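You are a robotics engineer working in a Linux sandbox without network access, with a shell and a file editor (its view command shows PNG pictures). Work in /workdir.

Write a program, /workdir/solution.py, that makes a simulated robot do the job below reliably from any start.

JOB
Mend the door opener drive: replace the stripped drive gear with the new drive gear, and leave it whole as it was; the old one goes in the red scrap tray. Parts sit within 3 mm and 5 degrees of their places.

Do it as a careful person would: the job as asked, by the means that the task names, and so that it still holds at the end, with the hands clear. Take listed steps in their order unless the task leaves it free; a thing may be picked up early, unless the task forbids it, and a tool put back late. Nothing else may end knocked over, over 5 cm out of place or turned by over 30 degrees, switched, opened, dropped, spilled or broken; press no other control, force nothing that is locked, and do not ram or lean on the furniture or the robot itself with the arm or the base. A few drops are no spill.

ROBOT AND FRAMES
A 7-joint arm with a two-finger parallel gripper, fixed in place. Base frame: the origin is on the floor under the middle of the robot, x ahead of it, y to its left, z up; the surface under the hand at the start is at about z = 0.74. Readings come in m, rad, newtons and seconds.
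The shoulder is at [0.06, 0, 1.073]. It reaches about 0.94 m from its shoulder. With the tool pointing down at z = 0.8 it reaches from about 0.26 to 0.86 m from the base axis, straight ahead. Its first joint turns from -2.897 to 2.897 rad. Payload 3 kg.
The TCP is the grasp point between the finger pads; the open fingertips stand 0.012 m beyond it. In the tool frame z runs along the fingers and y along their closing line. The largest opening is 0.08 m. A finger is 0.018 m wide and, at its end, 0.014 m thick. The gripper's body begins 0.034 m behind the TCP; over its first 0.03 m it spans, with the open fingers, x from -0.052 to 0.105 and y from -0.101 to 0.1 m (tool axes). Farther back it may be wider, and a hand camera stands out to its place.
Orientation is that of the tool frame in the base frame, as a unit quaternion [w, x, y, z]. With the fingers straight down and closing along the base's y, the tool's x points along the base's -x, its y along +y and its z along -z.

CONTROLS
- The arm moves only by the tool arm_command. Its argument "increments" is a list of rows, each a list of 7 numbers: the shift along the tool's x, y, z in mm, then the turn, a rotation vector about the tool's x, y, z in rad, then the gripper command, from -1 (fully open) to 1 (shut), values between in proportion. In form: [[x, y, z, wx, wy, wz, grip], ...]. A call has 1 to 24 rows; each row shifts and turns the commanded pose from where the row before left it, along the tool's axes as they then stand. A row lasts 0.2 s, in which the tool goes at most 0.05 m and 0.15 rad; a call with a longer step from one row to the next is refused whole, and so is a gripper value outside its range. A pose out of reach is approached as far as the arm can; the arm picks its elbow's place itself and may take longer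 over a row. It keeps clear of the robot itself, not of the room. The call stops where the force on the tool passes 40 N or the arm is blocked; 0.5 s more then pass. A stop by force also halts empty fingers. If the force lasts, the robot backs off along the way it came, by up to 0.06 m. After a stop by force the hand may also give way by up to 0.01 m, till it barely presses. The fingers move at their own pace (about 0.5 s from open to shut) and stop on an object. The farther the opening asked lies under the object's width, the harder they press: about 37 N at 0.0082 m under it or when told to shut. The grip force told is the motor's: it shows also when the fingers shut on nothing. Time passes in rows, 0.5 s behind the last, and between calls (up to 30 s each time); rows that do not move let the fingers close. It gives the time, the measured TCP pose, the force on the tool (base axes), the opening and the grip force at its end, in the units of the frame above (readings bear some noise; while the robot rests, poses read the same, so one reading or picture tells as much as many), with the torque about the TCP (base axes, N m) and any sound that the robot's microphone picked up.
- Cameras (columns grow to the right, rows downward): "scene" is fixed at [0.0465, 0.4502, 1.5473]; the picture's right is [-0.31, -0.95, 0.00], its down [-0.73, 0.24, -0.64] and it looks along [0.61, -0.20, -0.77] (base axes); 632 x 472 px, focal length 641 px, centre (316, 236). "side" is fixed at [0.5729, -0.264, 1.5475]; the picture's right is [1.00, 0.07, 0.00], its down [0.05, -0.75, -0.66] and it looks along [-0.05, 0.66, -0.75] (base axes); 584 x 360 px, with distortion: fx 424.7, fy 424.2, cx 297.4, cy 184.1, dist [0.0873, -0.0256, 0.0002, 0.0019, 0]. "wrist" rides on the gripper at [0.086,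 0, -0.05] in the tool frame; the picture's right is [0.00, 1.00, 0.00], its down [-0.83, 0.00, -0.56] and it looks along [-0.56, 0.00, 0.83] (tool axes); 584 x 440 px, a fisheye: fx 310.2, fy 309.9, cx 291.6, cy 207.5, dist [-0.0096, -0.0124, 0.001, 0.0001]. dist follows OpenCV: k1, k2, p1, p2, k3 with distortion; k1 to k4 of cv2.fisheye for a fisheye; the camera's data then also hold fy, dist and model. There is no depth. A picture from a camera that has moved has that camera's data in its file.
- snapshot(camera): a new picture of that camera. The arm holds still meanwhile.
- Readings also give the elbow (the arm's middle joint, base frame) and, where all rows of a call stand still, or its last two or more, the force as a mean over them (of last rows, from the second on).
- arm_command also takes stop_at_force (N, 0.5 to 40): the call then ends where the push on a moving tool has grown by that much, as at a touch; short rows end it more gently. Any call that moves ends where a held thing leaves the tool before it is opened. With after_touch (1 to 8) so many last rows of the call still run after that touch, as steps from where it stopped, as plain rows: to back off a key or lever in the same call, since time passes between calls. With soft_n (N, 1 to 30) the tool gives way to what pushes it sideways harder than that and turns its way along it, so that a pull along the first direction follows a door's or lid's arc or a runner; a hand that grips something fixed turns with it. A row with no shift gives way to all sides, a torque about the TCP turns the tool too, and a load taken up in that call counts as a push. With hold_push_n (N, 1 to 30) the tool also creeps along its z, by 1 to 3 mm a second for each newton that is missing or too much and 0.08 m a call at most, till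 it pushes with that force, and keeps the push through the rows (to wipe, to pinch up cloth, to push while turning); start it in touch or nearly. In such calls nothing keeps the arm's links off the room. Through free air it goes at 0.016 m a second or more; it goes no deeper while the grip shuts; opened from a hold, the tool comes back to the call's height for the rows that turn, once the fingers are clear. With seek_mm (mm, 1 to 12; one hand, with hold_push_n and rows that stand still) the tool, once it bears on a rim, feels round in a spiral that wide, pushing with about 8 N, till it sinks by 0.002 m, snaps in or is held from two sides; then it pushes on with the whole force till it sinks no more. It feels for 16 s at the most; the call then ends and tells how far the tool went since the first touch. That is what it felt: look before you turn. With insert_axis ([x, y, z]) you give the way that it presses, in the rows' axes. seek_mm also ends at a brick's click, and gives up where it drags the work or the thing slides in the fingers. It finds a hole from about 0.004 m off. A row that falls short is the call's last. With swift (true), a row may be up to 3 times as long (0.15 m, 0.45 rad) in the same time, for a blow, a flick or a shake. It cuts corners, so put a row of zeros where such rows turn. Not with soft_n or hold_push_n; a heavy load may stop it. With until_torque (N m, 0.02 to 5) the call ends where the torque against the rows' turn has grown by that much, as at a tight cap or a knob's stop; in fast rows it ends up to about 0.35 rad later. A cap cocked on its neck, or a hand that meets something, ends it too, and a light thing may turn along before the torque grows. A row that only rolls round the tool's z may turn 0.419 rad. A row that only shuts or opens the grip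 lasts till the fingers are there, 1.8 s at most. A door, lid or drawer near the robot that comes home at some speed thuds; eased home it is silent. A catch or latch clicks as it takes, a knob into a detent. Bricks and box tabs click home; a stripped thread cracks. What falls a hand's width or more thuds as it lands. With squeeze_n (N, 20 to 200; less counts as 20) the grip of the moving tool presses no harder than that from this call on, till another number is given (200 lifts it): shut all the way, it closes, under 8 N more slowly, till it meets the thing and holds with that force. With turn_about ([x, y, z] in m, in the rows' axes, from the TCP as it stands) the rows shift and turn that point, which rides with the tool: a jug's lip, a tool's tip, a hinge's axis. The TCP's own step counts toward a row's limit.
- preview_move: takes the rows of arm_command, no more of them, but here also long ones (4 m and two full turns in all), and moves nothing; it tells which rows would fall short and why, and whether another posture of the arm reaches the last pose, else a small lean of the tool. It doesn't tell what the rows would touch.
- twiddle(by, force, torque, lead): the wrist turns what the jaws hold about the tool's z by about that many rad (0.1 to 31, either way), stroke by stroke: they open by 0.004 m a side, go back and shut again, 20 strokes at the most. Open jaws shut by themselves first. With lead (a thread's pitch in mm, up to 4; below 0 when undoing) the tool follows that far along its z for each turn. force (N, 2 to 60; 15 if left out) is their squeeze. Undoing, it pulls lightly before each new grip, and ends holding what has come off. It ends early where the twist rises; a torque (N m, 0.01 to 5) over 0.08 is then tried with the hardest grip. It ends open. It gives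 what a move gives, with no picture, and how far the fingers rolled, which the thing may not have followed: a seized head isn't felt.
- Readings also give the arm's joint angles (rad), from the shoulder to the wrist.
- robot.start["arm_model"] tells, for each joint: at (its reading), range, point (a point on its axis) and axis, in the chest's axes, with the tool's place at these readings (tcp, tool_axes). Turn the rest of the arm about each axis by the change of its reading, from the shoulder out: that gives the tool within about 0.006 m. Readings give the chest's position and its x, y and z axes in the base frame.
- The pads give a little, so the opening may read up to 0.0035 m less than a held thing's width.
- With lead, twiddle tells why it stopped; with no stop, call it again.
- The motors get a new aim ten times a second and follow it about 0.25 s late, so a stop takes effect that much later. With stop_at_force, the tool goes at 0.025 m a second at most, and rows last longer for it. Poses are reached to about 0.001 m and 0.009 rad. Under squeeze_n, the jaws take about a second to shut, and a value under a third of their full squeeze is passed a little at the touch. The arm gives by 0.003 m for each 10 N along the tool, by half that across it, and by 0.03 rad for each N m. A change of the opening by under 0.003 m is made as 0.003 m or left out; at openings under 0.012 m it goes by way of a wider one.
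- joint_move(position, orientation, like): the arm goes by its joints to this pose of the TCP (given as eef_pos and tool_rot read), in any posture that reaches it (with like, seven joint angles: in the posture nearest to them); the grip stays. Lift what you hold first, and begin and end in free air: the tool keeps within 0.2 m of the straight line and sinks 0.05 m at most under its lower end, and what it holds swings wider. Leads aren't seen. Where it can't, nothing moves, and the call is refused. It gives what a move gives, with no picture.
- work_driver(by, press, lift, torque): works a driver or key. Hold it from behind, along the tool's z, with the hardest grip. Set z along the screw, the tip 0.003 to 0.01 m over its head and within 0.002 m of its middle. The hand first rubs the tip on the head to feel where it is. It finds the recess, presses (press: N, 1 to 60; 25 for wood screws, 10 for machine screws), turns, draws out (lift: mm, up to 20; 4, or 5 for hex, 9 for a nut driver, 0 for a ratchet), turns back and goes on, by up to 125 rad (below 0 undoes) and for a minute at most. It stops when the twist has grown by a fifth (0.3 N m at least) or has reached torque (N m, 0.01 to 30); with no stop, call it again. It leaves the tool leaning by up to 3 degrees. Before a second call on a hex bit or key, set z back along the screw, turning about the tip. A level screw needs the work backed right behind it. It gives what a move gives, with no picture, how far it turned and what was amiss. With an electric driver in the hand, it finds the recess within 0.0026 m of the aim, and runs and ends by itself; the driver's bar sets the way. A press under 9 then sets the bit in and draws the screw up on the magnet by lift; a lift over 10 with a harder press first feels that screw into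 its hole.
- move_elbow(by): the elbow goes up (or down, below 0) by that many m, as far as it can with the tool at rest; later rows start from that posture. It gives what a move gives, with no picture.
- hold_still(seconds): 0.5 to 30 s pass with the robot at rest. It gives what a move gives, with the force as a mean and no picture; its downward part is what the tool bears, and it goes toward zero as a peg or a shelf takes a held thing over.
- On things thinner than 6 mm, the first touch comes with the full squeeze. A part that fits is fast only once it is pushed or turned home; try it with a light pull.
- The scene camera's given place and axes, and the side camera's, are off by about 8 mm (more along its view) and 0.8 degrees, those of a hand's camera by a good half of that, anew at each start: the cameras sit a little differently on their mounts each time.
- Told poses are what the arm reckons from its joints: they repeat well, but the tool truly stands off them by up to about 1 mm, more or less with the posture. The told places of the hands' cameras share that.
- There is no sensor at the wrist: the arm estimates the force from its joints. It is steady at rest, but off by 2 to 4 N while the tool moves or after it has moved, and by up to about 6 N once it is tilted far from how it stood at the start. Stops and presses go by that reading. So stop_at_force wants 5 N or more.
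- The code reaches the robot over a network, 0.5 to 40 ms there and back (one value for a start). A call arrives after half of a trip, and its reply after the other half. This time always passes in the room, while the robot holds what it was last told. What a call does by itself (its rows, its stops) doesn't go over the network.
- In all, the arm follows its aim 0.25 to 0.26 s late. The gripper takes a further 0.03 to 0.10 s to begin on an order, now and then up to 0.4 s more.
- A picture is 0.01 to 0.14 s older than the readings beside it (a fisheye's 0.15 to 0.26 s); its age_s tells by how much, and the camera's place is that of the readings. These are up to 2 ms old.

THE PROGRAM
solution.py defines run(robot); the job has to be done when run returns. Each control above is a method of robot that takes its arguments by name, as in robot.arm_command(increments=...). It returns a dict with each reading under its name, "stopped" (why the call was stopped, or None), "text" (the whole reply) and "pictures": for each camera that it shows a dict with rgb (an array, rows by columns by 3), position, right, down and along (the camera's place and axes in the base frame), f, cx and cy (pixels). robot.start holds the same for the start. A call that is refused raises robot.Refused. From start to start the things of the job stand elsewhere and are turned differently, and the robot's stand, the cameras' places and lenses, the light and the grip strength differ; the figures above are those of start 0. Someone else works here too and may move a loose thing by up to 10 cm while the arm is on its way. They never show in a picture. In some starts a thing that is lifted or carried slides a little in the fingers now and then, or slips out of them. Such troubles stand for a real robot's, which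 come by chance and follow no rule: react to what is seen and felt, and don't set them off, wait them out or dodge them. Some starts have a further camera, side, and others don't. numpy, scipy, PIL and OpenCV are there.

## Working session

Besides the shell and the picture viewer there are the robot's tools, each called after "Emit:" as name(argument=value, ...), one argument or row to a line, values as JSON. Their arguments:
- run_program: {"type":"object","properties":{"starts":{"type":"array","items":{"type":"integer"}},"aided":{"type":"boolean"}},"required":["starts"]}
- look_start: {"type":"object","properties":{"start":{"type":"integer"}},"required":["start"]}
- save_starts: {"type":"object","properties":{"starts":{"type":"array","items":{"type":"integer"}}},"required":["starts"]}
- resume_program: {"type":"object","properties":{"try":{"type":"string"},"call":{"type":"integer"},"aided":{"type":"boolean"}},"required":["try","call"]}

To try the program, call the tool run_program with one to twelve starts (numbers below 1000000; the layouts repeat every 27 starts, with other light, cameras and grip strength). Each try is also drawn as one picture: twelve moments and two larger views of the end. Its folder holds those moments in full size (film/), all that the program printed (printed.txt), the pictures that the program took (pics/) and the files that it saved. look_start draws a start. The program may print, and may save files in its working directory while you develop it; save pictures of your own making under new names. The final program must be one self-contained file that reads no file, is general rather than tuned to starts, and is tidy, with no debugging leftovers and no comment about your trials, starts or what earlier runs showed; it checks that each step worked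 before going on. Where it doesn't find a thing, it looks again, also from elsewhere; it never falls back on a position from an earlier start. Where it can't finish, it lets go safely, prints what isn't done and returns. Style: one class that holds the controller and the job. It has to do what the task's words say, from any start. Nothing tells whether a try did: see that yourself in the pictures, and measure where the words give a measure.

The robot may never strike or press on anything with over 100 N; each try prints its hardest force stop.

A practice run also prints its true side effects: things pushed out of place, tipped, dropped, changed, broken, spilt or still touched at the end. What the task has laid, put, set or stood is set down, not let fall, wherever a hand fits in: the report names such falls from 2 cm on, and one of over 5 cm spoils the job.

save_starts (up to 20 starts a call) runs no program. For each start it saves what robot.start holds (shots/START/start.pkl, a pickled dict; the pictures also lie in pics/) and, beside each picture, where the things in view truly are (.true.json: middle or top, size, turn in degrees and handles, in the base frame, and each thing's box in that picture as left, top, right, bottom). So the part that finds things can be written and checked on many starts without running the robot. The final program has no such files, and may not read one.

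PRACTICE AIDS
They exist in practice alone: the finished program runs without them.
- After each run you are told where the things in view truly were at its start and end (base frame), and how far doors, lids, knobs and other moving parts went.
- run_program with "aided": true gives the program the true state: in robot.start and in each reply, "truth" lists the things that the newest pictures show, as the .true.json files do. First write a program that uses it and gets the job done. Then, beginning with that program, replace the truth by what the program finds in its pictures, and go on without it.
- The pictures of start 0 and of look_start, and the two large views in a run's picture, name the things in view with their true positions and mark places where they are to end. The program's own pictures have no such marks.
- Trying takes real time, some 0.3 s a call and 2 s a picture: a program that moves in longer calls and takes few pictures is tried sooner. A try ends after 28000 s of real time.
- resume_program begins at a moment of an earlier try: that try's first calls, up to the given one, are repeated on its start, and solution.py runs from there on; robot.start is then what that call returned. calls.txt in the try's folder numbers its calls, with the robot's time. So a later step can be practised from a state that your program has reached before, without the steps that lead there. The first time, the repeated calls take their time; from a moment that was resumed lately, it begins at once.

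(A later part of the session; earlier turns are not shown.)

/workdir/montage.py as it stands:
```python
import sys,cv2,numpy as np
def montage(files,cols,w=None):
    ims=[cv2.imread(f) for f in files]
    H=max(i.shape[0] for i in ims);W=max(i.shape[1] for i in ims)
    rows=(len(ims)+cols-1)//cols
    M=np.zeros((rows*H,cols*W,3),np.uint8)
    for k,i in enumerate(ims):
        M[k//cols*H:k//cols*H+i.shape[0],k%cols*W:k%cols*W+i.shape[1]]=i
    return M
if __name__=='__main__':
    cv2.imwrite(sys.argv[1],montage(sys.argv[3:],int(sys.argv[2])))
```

View /workdir/v/a.png

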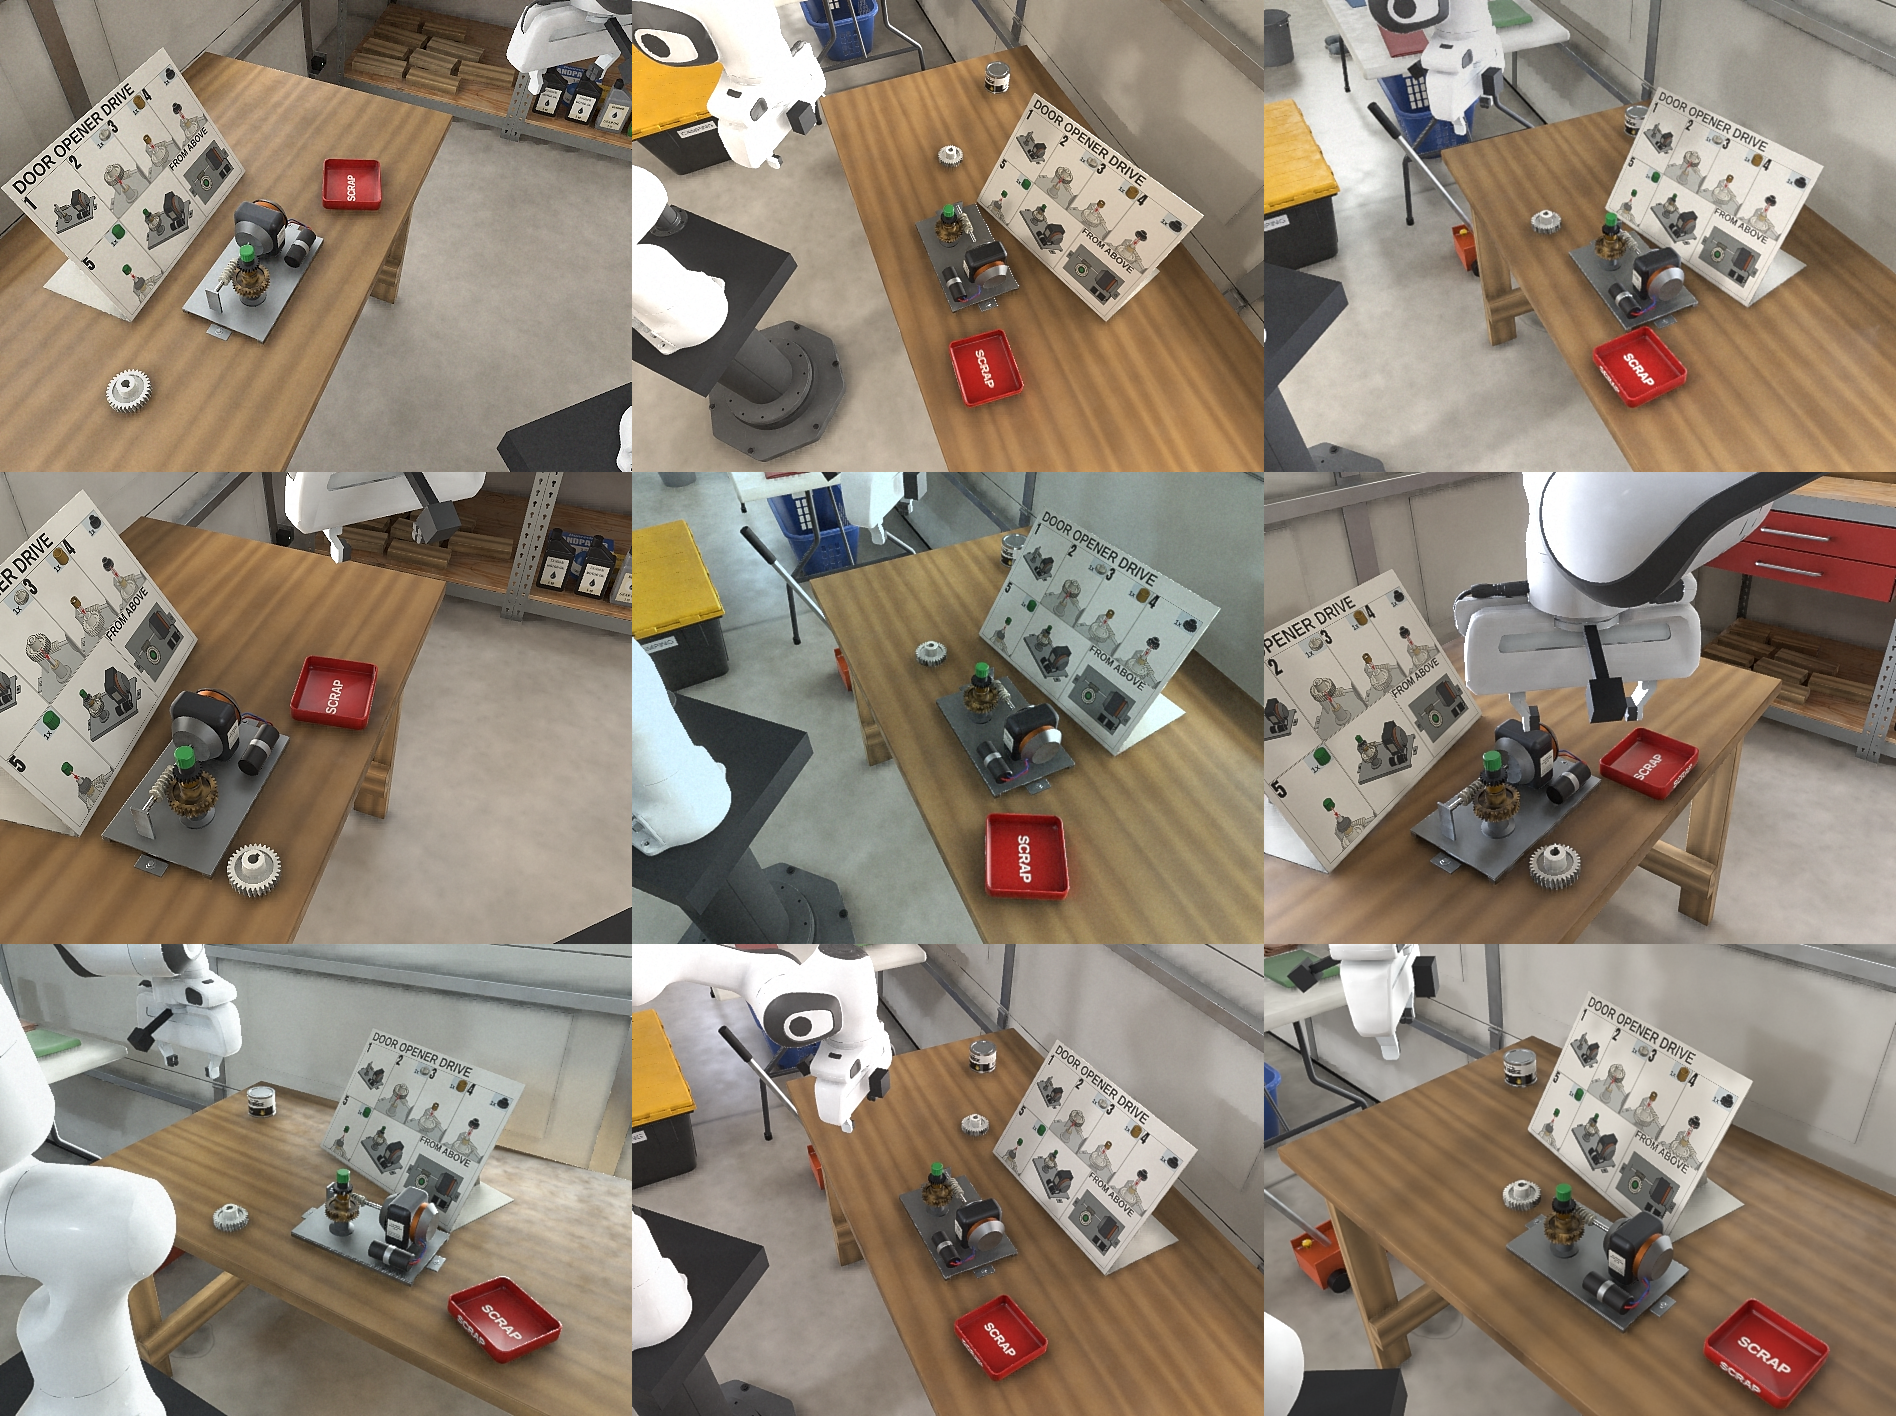

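View /workdir/v/b.png

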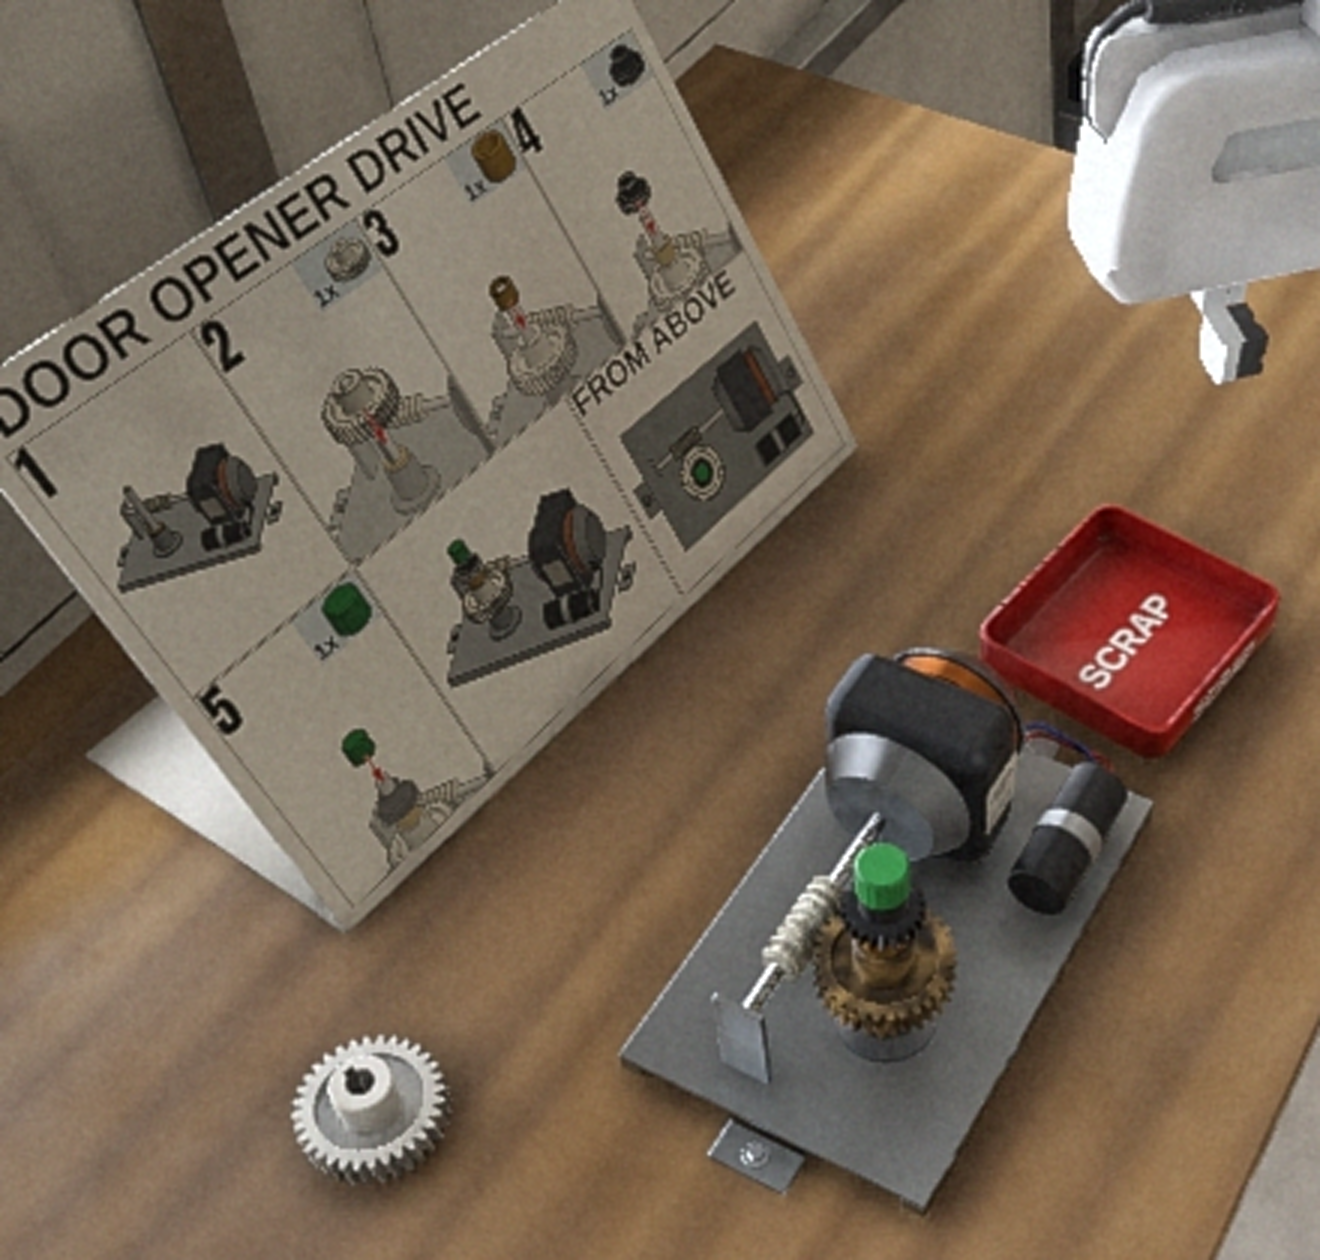

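```bash
cd /workdir; cat > lib.py <<'E'
import numpy as np, cv2, pickle
from scipy.spatial.transform import Rotation as Rot
def q2R(q): return Rot.from_quat([q[1],q[2],q[3],q[0]]).as_matrix()
def R2q(R):
    q=Rot.from_matrix(R).as_quat(); return [q[3],q[0],q[1],q[2]]
def down(yaw,pitch=0.):
    "yaw deg: heading of -x tool; pitch>0: fingers point forward along heading"
    return Rot.from_euler('z',yaw,degrees=True).as_matrix()@Rot.from_euler('y',-pitch,degrees=True).as_matrix()@np.diag([-1.,1,-1])
class Arm:
    def __init__(s,robot):
        s.r=robot; s.last=robot.start; s.g=-1.0; s.n=0
        if robot.start['grip_force']>5: s.g=1.0
        else: s.g=float(np.clip(1-robot.start['opening']/0.04,-1,1))
    @property
    def p(s): return np.array(s.last['eef_pos'])
    @property
    def R(s): return q2R(s.last['tool_rot'])
    def rows(s,p,R,step=0.03,turn=0.12,p0=None,R0=None):
        p0=s.p if p0 is None else p0; R0=s.R if R0 is None else R0
        rv=Rot.from_matrix(R0.T@R).as_rotvec(); d=np.array(p)-p0
        n=int(max(1,np.ceil(np.linalg.norm(d)/step),np.ceil(np.linalg.norm(rv)/turn)))
        out=[]
        for i in range(n):
            Ri=R0@Rot.from_rotvec(rv*i/n).as_matrix()
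            out.append([*(Ri.T@d/n*1000),*(rv/n),s.g])
        return [[float(x) for x in r] for r in out]
    def cmd(s,rows,**k):
        s.last=s.r.arm_command(increments=rows,**k); return s.last
    def say(s,tag=''):
        l=s.last
        print(tag,'t',l['clock'],'p',l['eef_pos'],'F',l['force'],'T',l['torque'],'o',l['opening'],'gf',l['grip_force'],'stop',l['stopped'],'q',l['joint angles'])
    def go(s,p,R=None,step=0.03,turn=0.12,**k):
        R=s.R if R is None else R
        rows=s.rows(p,R,step,turn)
        for i in range(0,len(rows),24):
            s.cmd(rows[i:i+24],**k)
            if s.last['stopped']: break
        print('  go err mm',np.round((s.p-p)*1000,2),'deg',np.round(np.degrees(Rot.from_matrix(s.R@R.T).as_rotvec()),2),s.last['stopped'],'F',s.last['force'],'o',s.last['opening'])
        return s.last
    def grip(s,w,**k):
        s.g=float(np.clip(1-w/0.04,-1,1)); s.cmd([[0,0,0,0,0,0,s.g]],**k); s.say('grip'); return s.last
    def snap(s,cam='wrist'):
        r=s.r.snapshot(camera=cam); s.truth=r.get('truth'); return r['pictures'][cam]
def truth(rep):
    t=rep['truth']
    if isinstance(t,dict): t=t.get('things',t)
    return {x['name']:x for x in t}
E
cat > solution.py <<'E'
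import sys,os
sys.path.insert(0,'/workdir')
from lib import *
def run(robot):
    print(os.getcwd(),os.listdir('.'))
    print(robot.start['truth'])
    a=Arm(robot)
    S=np.array([0.495,0.325,0]); G=np.array([0.52,0.56,0])
    a.go(S+[0,0,1.0],down(45)); print(a.last['text']); print(list(a.last), list(a.last['pictures']))
    a.snap()
    a.go(S+[0,0,0.90],down(45)); a.snap()
    a.go(S+[0,0,0.92],down(0)); a.snap()
    a.go(S+[0,0,0.92],down(-45)); a.snap()
    a.go(S+[-0.02,-0.02,0.90],down(45,30)); a.snap()
    a.go(S+[-0.04,-0.04,0.87],down(45,30)); a.snap();a.snap('scene');a.snap('side')
    a.go(S+[0.05,0.05,1.05],down(45,20)); a.snap()
    a.go(G+[-0.02,0,1.0],down(45)); 
    a.go(G+[0,0,0.83],down(45)); a.snap()
    a.go(G+[0,0,0.79],down(45)); a.snap()
    a.go(G+[0,0,0.9],down(45)); 
E
```

```text
(no output)
```

Emit:
run_program(
  starts=[0],
  aided=true,
)

```text
start 0: the program ran to its end; ended at 20 s after 22 calls; force stops 0; side effects: none; picture: runs/003_start0/film.png
truly, at the start (base frame, m): new drive gear middle [0.52, 0.56, 0.756], turned 30.0 degrees; shaft collar middle [0.495, 0.325, 0.831], turned -45.0 degrees; limit gear middle [0.495, 0.325, 0.849], turned -45.0 degrees; retainer cap middle [0.495, 0.325, 0.869], turned -45.0 degrees; stripped drive gear middle [0.495, 0.325, 0.806], turned -135.0 degrees; red scrap tray top [0.688, 0.13, 0.744], turned -54.0 degrees
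truly, at the end (base frame, m): new drive gear middle [0.52, 0.56, 0.756], turned 30.0 degrees; shaft collar middle [0.495, 0.325, 0.831], turned -45.0 degrees; limit gear middle [0.495, 0.325, 0.849], turned -45.0 degrees; retainer cap middle [0.495, 0.325, 0.869], turned -45.0 degrees; stripped drive gear middle [0.495, 0.325, 0.806], turned -135.0 degrees; red scrap tray top [0.688, 0.13, 0.744], turned -54.0 degrees; leaflet middle [0.827, 0.455, 0.873], turned -52.0 degrees; gear grease can middle [0.403, 0.898, 0.77], turned -37.0 degrees
/workdir/runs/003_start0 ['.link', 'solution.py', 'printed.txt', 'pics']
[{'name': 'new drive gear', 'centre': [0.52, 0.56, 0.756], 'size': [0.063, 0.063, 0.033], 'yaw': 30.0, 'tilt': 0, 'foot_top_z': [0.74, 0.773]}, {'name': 'shaft collar', 'centre': [0.495, 0.325, 0.831], 'size': [0.021, 0.021, 0.016], 'yaw': -45.0, 'tilt': 0, 'foot_top_z': [0.823, 0.839]}, {'name': 'limit gear', 'centre': [0.495, 0.325, 0.849], 'size': [0.033, 0.033, 0.02], 'yaw': -45.0, 'tilt': 0, 'foot_top_z': [0.839, 0.859]}, {'name': 'retainer cap', 'centre': [0.495, 0.325, 0.869], 'size': [0.023, 0.023, 0.017], 'yaw': -45.0, 'tilt': 0, 'foot_top_z': [0.861, 0.878]}, {'name': 'stripped drive gear', 'centre': [0.495, 0.325, 0.806], 'size': [0.063, 0.063, 0.033], 'yaw': -135.0, 'tilt': 0, 'foot_top_z': [0.79, 0.823]}, {'name': 'red scrap tray', 'top': [0.688, 0.13, 0.744], 'size': [0.12, 0.11], 'yaw': -54.0}]
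  go err mm [-0.5  0.2  0. ] deg [0.11 0.04 0.03] None F [0.8, 0.0, 0.1] o 0.0799
clock: 2.1
eef_pos: [0.4945, 0.3252, 1.0]
tool_rot: [0.0, -0.383, 0.924, 0.001]
force: [0.8, 0.0, 0.1]
torque: [-0.02, 0.19, 0.0]
opening: 0.0799
grip_force: 0.1
joint angles: [0.508, 0.068, 0.136, 2.178, -0.01, 0.897, -0.138]
elbow: [0.1449, 0.0599, 1.3831]
joints allow a turn about the tool's z of: [2.094, -3.491]
chest position: [0.0, 0.0, 1.073]
chest axes: [[1.0, 0.0, 0.0], [0.0, 1.0, 0.0], [0.0, 0.0, 1.0]]
['stopped', 'text', 'clock', 'eef_pos', 'tool_rot', 'force', 'torque', 'opening', 'grip_force', 'joint angles', 'elbow', "joints allow a turn about the tool's z of", 'chest position', 'chest axes', 'truth', 'pictures'] []
  go err mm [ 1.  -0.5  0.3] deg [ 0.11  0.04 -0.08] None F [1.2, -0.9, 0.3] o 0.0799
  go err mm [-0.5 -0.1  0. ] deg [-0.23  0.   -0.23] None F [-0.3, -0.3, -0.1] o 0.0799
  go err mm [-0.3 -0.3 -0.2] deg [ 0.11 -0.04  0.08] None F [-0.4, -0.6, 0.8] o 0.0799
  go err mm [ 0.2  0.3 -0.3] deg [-0.22 -0.09 -0.  ] None F [0.3, -1.4, -0.1] o 0.0799
  go err mm [0.8 0.2 0.1] deg [-0.01 -0.    0.05] None F [-0.1, -1.0, 0.6] o 0.0799
  go err mm [-0.6 -1.4  0.8] deg [0.18 0.01 0.03] None F [-0.6, -1.6, 0.1] o 0.0799
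  go err mm [-0.8 -0.1 -1.2] deg [-0.41  0.08  0.03] None F [0.3, -0.6, 0.5] o 0.0799
  go err mm [0.9 2.5 0.5] deg [ 0.15 -0.06  0.13] None F [0.0, 0.1, 0.3] o 0.0799
  go err mm [ 0.3 -0.5  0. ] deg [ 0.15 -0.06  0.13] None F [-0.1, -1.0, 0.9] o 0.0799
  go err mm [-0.2 -0.3 -0.2] deg [ 0.15 -0.06  0.13] None F [-1.0, -0.9, -0.3] o 0.0799
```

```bash
cd /workdir; ls runs/003_start0 runs/003_start0/pics; cat runs/003_start0/calls.txt | cut -c1-200; python3 montage.py v/a.png 3 runs/003_start0/pics/0*_wrist.png
```

```text
runs/003_start0:
calls.txt
film
film.png
pics
printed.txt
solution.py

runs/003_start0/pics:
000_scene.json
000_scene.png
000_side.json
000_side.png
000_wrist.json
000_wrist.png
002_wrist.json
002_wrist.png
004_wrist.json
004_wrist.png
007_wrist.json
007_wrist.png
009_wrist.json
009_wrist.png
012_wrist.json
012_wrist.png
014_wrist.json
014_wrist.png
015_scene.json
015_scene.png
016_side.json
016_side.png
018_wrist.json
018_wrist.png
022_wrist.json
022_wrist.png
024_wrist.json
024_wrist.png
1 2.1 s arm_command
2 2.1 s snapshot
3 3.5 s arm_command
4 3.5 s snapshot
5 5.4 s arm_command
6 5.4 s snapshot
7 7.3 s arm_command
8 7.3 s snapshot
9 10.6 s arm_command
10 10.6 s snapshot
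11 11.5 s arm_command
12 11.5 s snapshot
13 11.5 s snapshot
14 11.5 s snapshot
15 13.8 s arm_command
16 13.8 s snapshot
17 15.7 s arm_command
18 17.4 s arm_command
19 17.4 s snapshot
20 18.3 s arm_command
21 18.3 s snapshot
22 19.6 s arm_command
```

View /workdir/v/a.png

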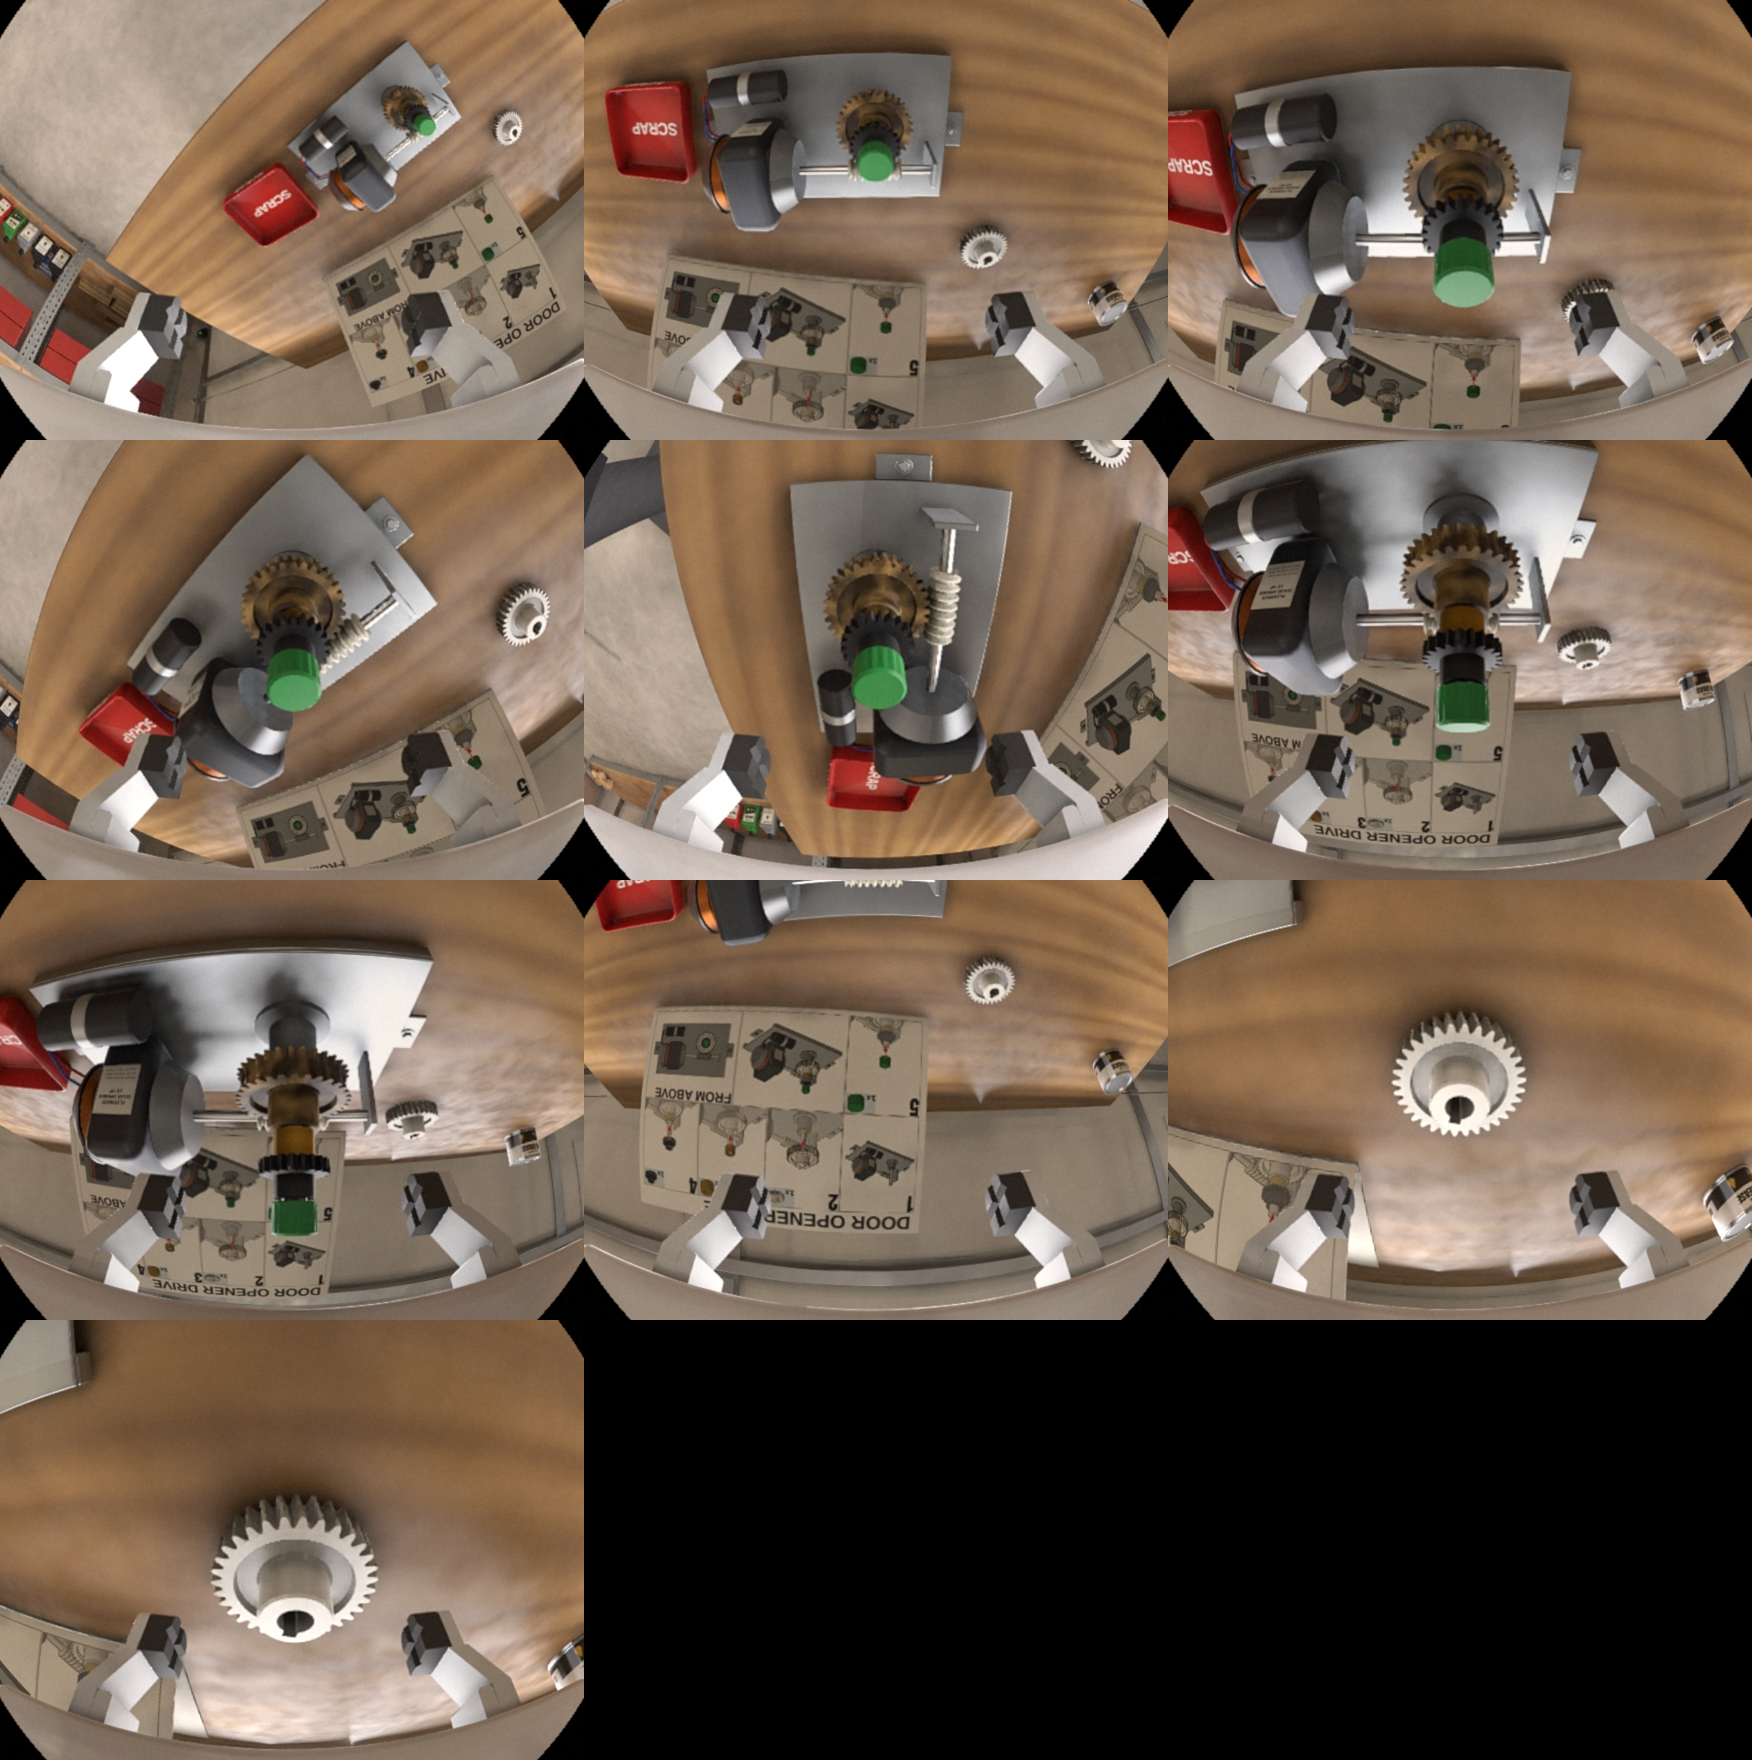

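```bash
cd /workdir; cat > solution.py <<'E'
import sys,os
sys.path.insert(0,'/workdir')
from lib import *
def show(a):
    for n,t in truth({'truth':a.truth}).items(): print('     ',n,t.get('centre'),t.get('yaw'),t.get('tilt'))
def run(robot):
    a=Arm(robot)
    S=np.array([0.495,0.325,0]); G=np.array([0.52,0.56,0])
    R=down(45)
    a.go(S+[0,0,0.95],R); a.grip(0.05)
    parks=[np.array([0.40,0.43,0]),np.array([0.36,0.47,0]),np.array([0.42,0.50,0])]
    for (zg,foot),P in zip([(0.8735,0.861),(0.860,0.839),(0.836,0.823)],parks):
        a.go(S+[0,0,0.90],R); a.go(S+[0,0,0.90],R); a.snap()
        a.go(S+[0,0,zg],R,step=0.005,stop_at_force=8); 
        a.go(S+[0,0,zg],R,step=0.005,stop_at_force=8); 
        a.grip(0,squeeze_n=40); a.snap()
        for k in range(6):
            a.go(a.p+[0,0,0.003],R)
        a.go(S+[0,0,0.92],R,step=0.005); a.snap(); show(a)
        a.go(P+[0,0,0.92],R)
        a.go(P+[0,0,zg-foot+0.74+0.01],R)
        a.go(P+[0,0,zg-foot+0.74-0.005],R,step=0.002,stop_at_force=6); a.snap()
        a.grip(0.05)
        a.go(P+[0,0,0.80],R);a.snap(); show(a)
        a.go(P+[0,0,0.92],R)
    a.go(S+[0,0,0.90],R); a.snap()
    a.go(S+[-0.04,-0.04,0.87],down(45,30)); a.snap()
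    a.go(S+[0,0,0.92],R)
    a.go(S+[0,0,0.90],down(-45)); a.snap()
    a.go(S+[0,0,0.90],R)
E
```

```text
(no output)
```

Emit:
run_program(
  starts=[0],
  aided=true,
)

```text
start 0: the program ran to its end; ended at 80 s after 79 calls; force stops 1, the hardest at 40 N; side effects: none; picture: runs/004_start0/film.png
truly, at the start (base frame, m): new drive gear middle [0.52, 0.56, 0.756], turned 30.0 degrees; shaft collar middle [0.495, 0.325, 0.831], turned -45.0 degrees; limit gear middle [0.495, 0.325, 0.849], turned -45.0 degrees; retainer cap middle [0.495, 0.325, 0.869], turned -45.0 degrees; stripped drive gear middle [0.495, 0.325, 0.806], turned -135.0 degrees; red scrap tray top [0.688, 0.13, 0.744], turned -54.0 degrees
truly, at the end (base frame, m): new drive gear middle [0.52, 0.56, 0.756], turned 30.0 degrees; shaft collar middle [0.421, 0.5, 0.748], turned -45.0 degrees; limit gear middle [0.361, 0.47, 0.75], turned -45.0 degrees; retainer cap middle [0.4, 0.43, 0.748], turned -45.0 degrees; stripped drive gear middle [0.495, 0.325, 0.806], turned -135.0 degrees; red scrap tray top [0.688, 0.13, 0.744], turned -54.0 degrees; scrap tray middle [0.688, 0.13, 0.754], turned -54.0 degrees; leaflet middle [0.827, 0.455, 0.873], turned -52.0 degrees
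rr mm [ 0.1 -0.1 -1.3] deg [-0.26  0.02 -0.33] None F [0.6, 0.6, -0.1] o 0.0209
  go err mm [-0.2  0.1  0.3] deg [-0.3   0.12  0.18] None F [0.2, -0.1, 0.5] o 0.0209
  go err mm [-0.4 -0.2  0.4] deg [ 0.15 -0.06  0.18] None F [-0.1, -0.3, 0.3] o 0.0209
  go err mm [ 0.2  0.  -0.1] deg [ 0.15 -0.06 -0.33] None F [-0.3, 0.5, -0.2] o 0.0209
  go err mm [ 0.   0.1 -0.1] deg [ 0.26 -0.02  0.28] None F [0.2, 0.6, -0.4] o 0.0209
  go err mm [0.  0.1 0.1] deg [-0.3   0.12  0.18] None F [0.9, 0.1, 0.5] o 0.0209
  go err mm [ 0.2 -0.1  0. ] deg [-0.3   0.12 -0.33] None F [-0.2, -0.2, -0.4] o 0.0209
      new drive gear [0.52, 0.56, 0.756] 30.0 0
      shaft collar [0.495, 0.325, 0.914] -45.0 1
      limit gear [0.361, 0.47, 0.75] -45.0 0
      retainer cap [0.4, 0.43, 0.748] -45.0 0
      stripped drive gear [0.495, 0.325, 0.806] -135.0 0
      red scrap tray None -54.0 None
      scrap tray [0.688, 0.13, 0.754] -54.0 0
      leaflet [0.827, 0.455, 0.873] -52.0 0
  go err mm [ 0.4 -0.3  0.8] deg [ 0.45 -0.19  0.03] None F [-0.2, -0.3, -0.8] o 0.0209
  go err mm [-0.7  0.1  0.2] deg [0.17 0.19 0.03] None F [-0.9, -0.6, 0.9] o 0.0209
  go err mm [0.9 0.  6. ] deg [-0.12 -0.3   0.03] stopped in row 7: the force on the tool changed by as much as was asked; the commanded pose now lies on the row's line, as far along as the tool got F [-0.6, -1.1, 1.7] o 0.0209
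grip t 66.0 p [0.4196, 0.5003, 0.754] F [-0.6, -1.2, 1.1] T [0.09, 0.15, 0.01] o 0.0498 gf 0.1 stop None q [0.745, 0.733, 0.195, 1.911, -0.274, 0.524, 0.344]
  go err mm [ 1.2 -0.9 -0.1] deg [0.02 0.26 0.03] None F [-0.4, -0.2, 0.1] o 0.0498
      new drive gear [0.52, 0.56, 0.756] 30.0 0
      shaft collar [0.421, 0.5, 0.748] -45.0 0
      limit gear [0.361, 0.47, 0.75] -45.0 0
      retainer cap [0.4, 0.43, 0.748] -45.0 0
      stripped drive gear [0.495, 0.325, 0.806] -135.0 0
      red scrap tray None -54.0 None
      gear grease can [0.403, 0.898, 0.77] -37.0 0
      leaflet [0.827, 0.455, 0.873] -52.0 0
  go err mm [ 0.1  1.1 -0.3] deg [0.02 0.26 0.03] None F [-0.3, -0.2, -0.2] o 0.0498
  go err mm [-0.2 -0.1  0.7] deg [-0.02 -0.26  0.13] None F [-0.8, 0.0, 0.9] o 0.0498
  go err mm [-0.6 -0.4  0.6] deg [-0.28 -0.23 -0.04] None F [0.6, -0.2, 0.9] o 0.0498
  go err mm [ 1.1 -0.1  0. ] deg [ 0.06  0.15 -0.08] None F [-0.5, -0.7, 0.2] o 0.0498
  go err mm [ 0.   0.3 -0.5] deg [ 0.21 -0.09 -0.03] None F [-0.1, -0.6, 1.4] o 0.0498
  go err mm [-0.3  0.6 -0.1] deg [0.02 0.26 0.03] None F [-0.3, -0.9, 1.4] o 0.0498
```

```bash
cd /workdir; grep -v '^      ' runs/004_start0/printed.txt | cut -c1-260; python3 montage.py v/a.png 3 $(ls runs/004_start0/pics/0*_wrist.png | tail -n +2 | head -9);  python3 montage.py v/b.png 3 $(ls runs/004_start0/pics/0*_wrist.png | tail -n +11)
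```

```text
  go err mm [ 0.1  0.3 -0.3] deg [-0.3   0.12  0.03] None F [0.2, -0.6, 0.6] o 0.0799
grip t 3.4 p [0.495, 0.3252, 0.9498] F [0.3, -0.7, 0.3] T [0.05, 0.12, -0.04] o 0.05 gf 0.1 stop None q [0.503, 0.15, 0.141, 2.218, -0.031, 0.78, -0.12]
  go err mm [0.3 0.  0. ] deg [ 0.15 -0.06  0.03] None F [0.0, -0.7, 0.4] o 0.05
  go err mm [ 0.  -0.2 -0.1] deg [ 0.26 -0.02  0.03] None F [-0.1, -0.7, 0.5] o 0.05
  go err mm [ 0.  -0.1 -0.1] deg [-0.26  0.02  0.03] None F [0.6, -1.1, 0.6] o 0.05
  go err mm [ 0.  -0.1  0.1] deg [-0.26  0.02  0.03] None F [0.6, -1.0, 0.5] o 0.05
grip t 8.8 p [0.4949, 0.325, 0.8736] F [0.5, -1.0, 0.2] T [0.06, 0.06, 0.1] o 0.0218 gf 37.0 stop None q [0.508, 0.297, 0.131, 2.246, -0.072, 0.604, -0.094]
  go err mm [ 0.  0. -3.] deg [ 0.04 -0.11  0.03] None F [2.5, 1.3, -7.3] o 0.0218
  go err mm [ 0.   0.  -2.9] deg [0.   0.   0.03] None F [4.6, 2.6, -13.5] o 0.0218
  go err mm [ 0.  -0.2  6.3] deg [ 0.26 -0.02  0.13] None F [0.4, -1.5, -0.3] o 0.0218
  go err mm [ 0.3  0.3 -0.6] deg [-0.15  0.06 -0.48] None F [0.3, -1.3, 0.5] o 0.0218
  go err mm [-0.3 -0.2  0.2] deg [-0.26  0.02  0.03] None F [0.8, -1.0, -0.2] o 0.0218
  go err mm [-0.2  0.1 -0.3] deg [ 0.3  -0.12  0.03] None F [0.2, -0.6, 0.3] o 0.0218
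  go err mm [-0.2 -0.1  1.2] deg [ 0.3  -0.12  0.03] None F [-0.4, 0.2, -0.7] o 0.0218
  go err mm [ 0.1  0.8 -1.2] deg [-0.19  0.17  0.03] None F [-0.3, -0.7, -0.5] o 0.0218
  go err mm [ 0.3 -0.2  0.6] deg [-0.04  0.11  0.03] None F [-1.0, -0.6, -1.2] o 0.0218
  go err mm [ 0.2 -0.2  5.5] deg [-0.04  0.11  0.03] stopped in row 7: the force on the tool changed by as much as was asked; the commanded pose now lies on the row's line, as far along as the tool got F [-0.9, -2.3, 2.2] o 0.0218
grip t 20.9 p [0.4001, 0.4298, 0.753] F [-0.4, -1.6, -0.1] T [0.1, 0.04, -0.06] o 0.0498 gf 0.1 stop None q [0.726, 0.602, 0.15, 2.175, -0.225, 0.382, 0.274]
  go err mm [-0.8 -0.7 -0.5] deg [-0.04  0.11  0.03] None F [0.5, -1.2, -0.9] o 0.0498
  go err mm [0.1 0.1 0.2] deg [-0.04  0.11  0.03] None F [-0.2, -1.2, 0.4] o 0.0498
  go err mm [0.4 0.2 1.5] deg [-0.02 -0.26  0.13] None F [-0.6, 0.7, 0.5] o 0.0498
  go err mm [ 0.4  0.  -0.7] deg [-0.17 -0.19  0.13] None F [-0.1, 0.1, 0.7] o 0.0498
  go err mm [0.2 0.2 0.4] deg [ 0.32  0.13 -0.23] None F [0.3, -1.4, 0.6] o 0.0498
  go err mm [-0.2  0.4 -0.6] deg [ 0.32  0.13 -0.33] None F [0.1, -1.1, 0.7] o 0.0498
grip t 29.2 p [0.4948, 0.3258, 0.8595] F [-0.2, -1.1, 0.7] T [0.02, -0.03, 0.01] o 0.0202 gf 37.3 stop None q [0.478, 0.332, 0.159, 2.243, -0.094, 0.579, -0.073]
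  go err mm [-0.1 -0.5 -0.1] deg [ 0.04 -0.11  0.18] None F [0.2, -0.9, -0.2] o 0.0202
  go err mm [ 0.  0. -0.] deg [ 0.04 -0.11  0.18] None F [0.0, -0.9, 0.3] o 0.0202
  go err mm [-0.1 -0.1  0.6] deg [ 0.04 -0.11 -0.33] None F [0.6, -0.4, 0.4] o 0.0202
  go err mm [0.3 0.2 0.1] deg [0.12 0.3  0.03] None F [1.2, -0.7, 0.8] o 0.0202
  go err mm [-0.3  0.1  0. ] deg [ 0.04 -0.11  0.18] None F [1.1, -1.0, 1.0] o 0.0202
  go err mm [ 0.1 -0.3 -0.3] deg [ 0.04 -0.11  0.13] None F [1.1, -0.7, 1.0] o 0.0202
  go err mm [-0.3  0.3  0.6] deg [-0.47 -0.07 -0.33] None F [-0.8, -1.0, 0.6] o 0.0202
  go err mm [-0.7  0.2  0.4] deg [0.23 0.34 0.03] None F [-0.8, -0.7, 0.7] o 0.0202
  go err mm [ 0.9 -0.7  0. ] deg [ 0.09 -0.21  0.03] None F [0.0, 0.0, 0.3] o 0.0202
  go err mm [ 0.9 -0.1  4.8] deg [ 0.04 -0.11  0.03] stopped in row 7: the force on the tool changed by as much as was asked; the commanded pose now lies on the row's line, as far along as the tool got F [0.2, 0.1, 1.1] o 0.0202
grip t 42.0 p [0.3609, 0.4699, 0.7608] F [0.1, 0.1, 1.0] T [-0.05, 0.13, -0.01] o 0.0501 gf 0.1 stop None q [0.78, 0.604, 0.195, 2.145, -0.281, 0.414, 0.412]
  go err mm [-0.1 -0.8 -0.2] deg [ 0.04 -0.11  0.03] None F [-0.9, -0.2, 0.0] o 0.0501
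  go err mm [-0.3  0.2  0.5] deg [-0.26  0.02  0.03] None F [-0.3, -0.4, 0.6] o 0.0501
  go err mm [ 1.3  0.9 -0.4] deg [ 0.26 -0.02  0.18] None F [-1.2, -0.9, -0.3] o 0.0501
  go err mm [-0.6  0.5 -0.5] deg [-0.3   0.12  0.18] None F [-1.4, -0.3, 0.0] o 0.0501
  go err mm [-0.3 -0.8  0.9] deg [ 0.11  0.04 -0.33] stopped in row 13: the force on the tool passed its limit at 40 N (the readings are from after the stop); the commanded pose is now the measured one F [1.0, 0.3, 0.3] o 0.0501
  go err mm [0.4 0.1 0.7] deg [ 0.26 -0.02  0.18] None F [1.2, 0.7, 3.1] o 0.0501
grip t 52.0 p [0.4954, 0.3251, 0.8367] F [0.7, 0.1, 3.1] T [0.0, 0.2, -0.06] o 0.0209 gf 37.4 stop None q [0.452, 0.384, 0.178, 2.246, -0.131, 0.517, -0.058]
  go err mm [ 0.1 -0.1 -1.3] deg [-0.26  0.02 -0.33] None F [0.6, 0.6, -0.1] o 0.0209
  go err mm [-0.2  0.1  0.3] deg [-0.3   0.12  0.18] None F [0.2, -0.1, 0.5] o 0.0209
  go err mm [-0.4 -0.2  0.4] deg [ 0.15 -0.06  0.18] None F [-0.1, -0.3, 0.3] o 0.0209
  go err mm [ 0.2  0.  -0.1] deg [ 0.15 -0.06 -0.33] None F [-0.3, 0.5, -0.2] o 0.0209
  go err mm [ 0.   0.1 -0.1] deg [ 0.26 -0.02  0.28] None F [0.2, 0.6, -0.4] o 0.0209
  go err mm [0.  0.1 0.1] deg [-0.3   0.12  0.18] None F [0.9, 0.1, 0.5] o 0.0209
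  go err mm [ 0.2 -0.1  0. ] deg [-0.3   0.12 -0.33] None F [-0.2, -0.2, -0.4] o 0.0209
  go err mm [ 0.4 -0.3  0.8] deg [ 0.45 -0.19  0.03] None F [-0.2, -0.3, -0.8] o 0.0209
  go err mm [-0.7  0.1  0.2] deg [0.17 0.19 0.03] None F [-0.9, -0.6, 0.9] o 0.0209
  go err mm [0.9 0.  6. ] deg [-0.12 -0.3   0.03] stopped in row 7: the force on the tool changed by as much as was asked; the commanded pose now lies on the row's line, as far along as the tool got F [-0.6, -1.1, 1.7] o 0.0209
grip t 66.0 p [0.4196, 0.5003, 0.754] F [-0.6, -1.2, 1.1] T [0.09, 0.15, 0.01] o 0.0498 gf 0.1 stop None q [0.745, 0.733, 0.195, 1.911, -0.274, 0.524, 0.344]
  go err mm [ 1.2 -0.9 -0.1] deg [0.02 0.26 0.03] None F [-0.4, -0.2, 0.1] o 0.0498
  go err mm [ 0.1  1.1 -0.3] deg [0.02 0.26 0.03] None F [-0.3, -0.2, -0.2] o 0.0498
  go err mm [-0.2 -0.1  0.7] deg [-0.02 -0.26  0.13] None F [-0.8, 0.0, 0.9] o 0.0498
  go err mm [-0.6 -0.4  0.6] deg [-0.28 -0.23 -0.04] None F [0.6, -0.2, 0.9] o 0.0498
  go err mm [ 1.1 -0.1  0. ] deg [ 0.06  0.15 -0.08] None F [-0.5, -0.7, 0.2] o 0.0498
  go err mm [ 0.   0.3 -0.5] deg [ 0.21 -0.09 -0.03] None F [-0.1, -0.6, 1.4] o 0.0498
  go err mm [-0.3  0.6 -0.1] deg [0.02 0.26 0.03] None F [-0.3, -0.9, 1.4] o 0.0498
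```

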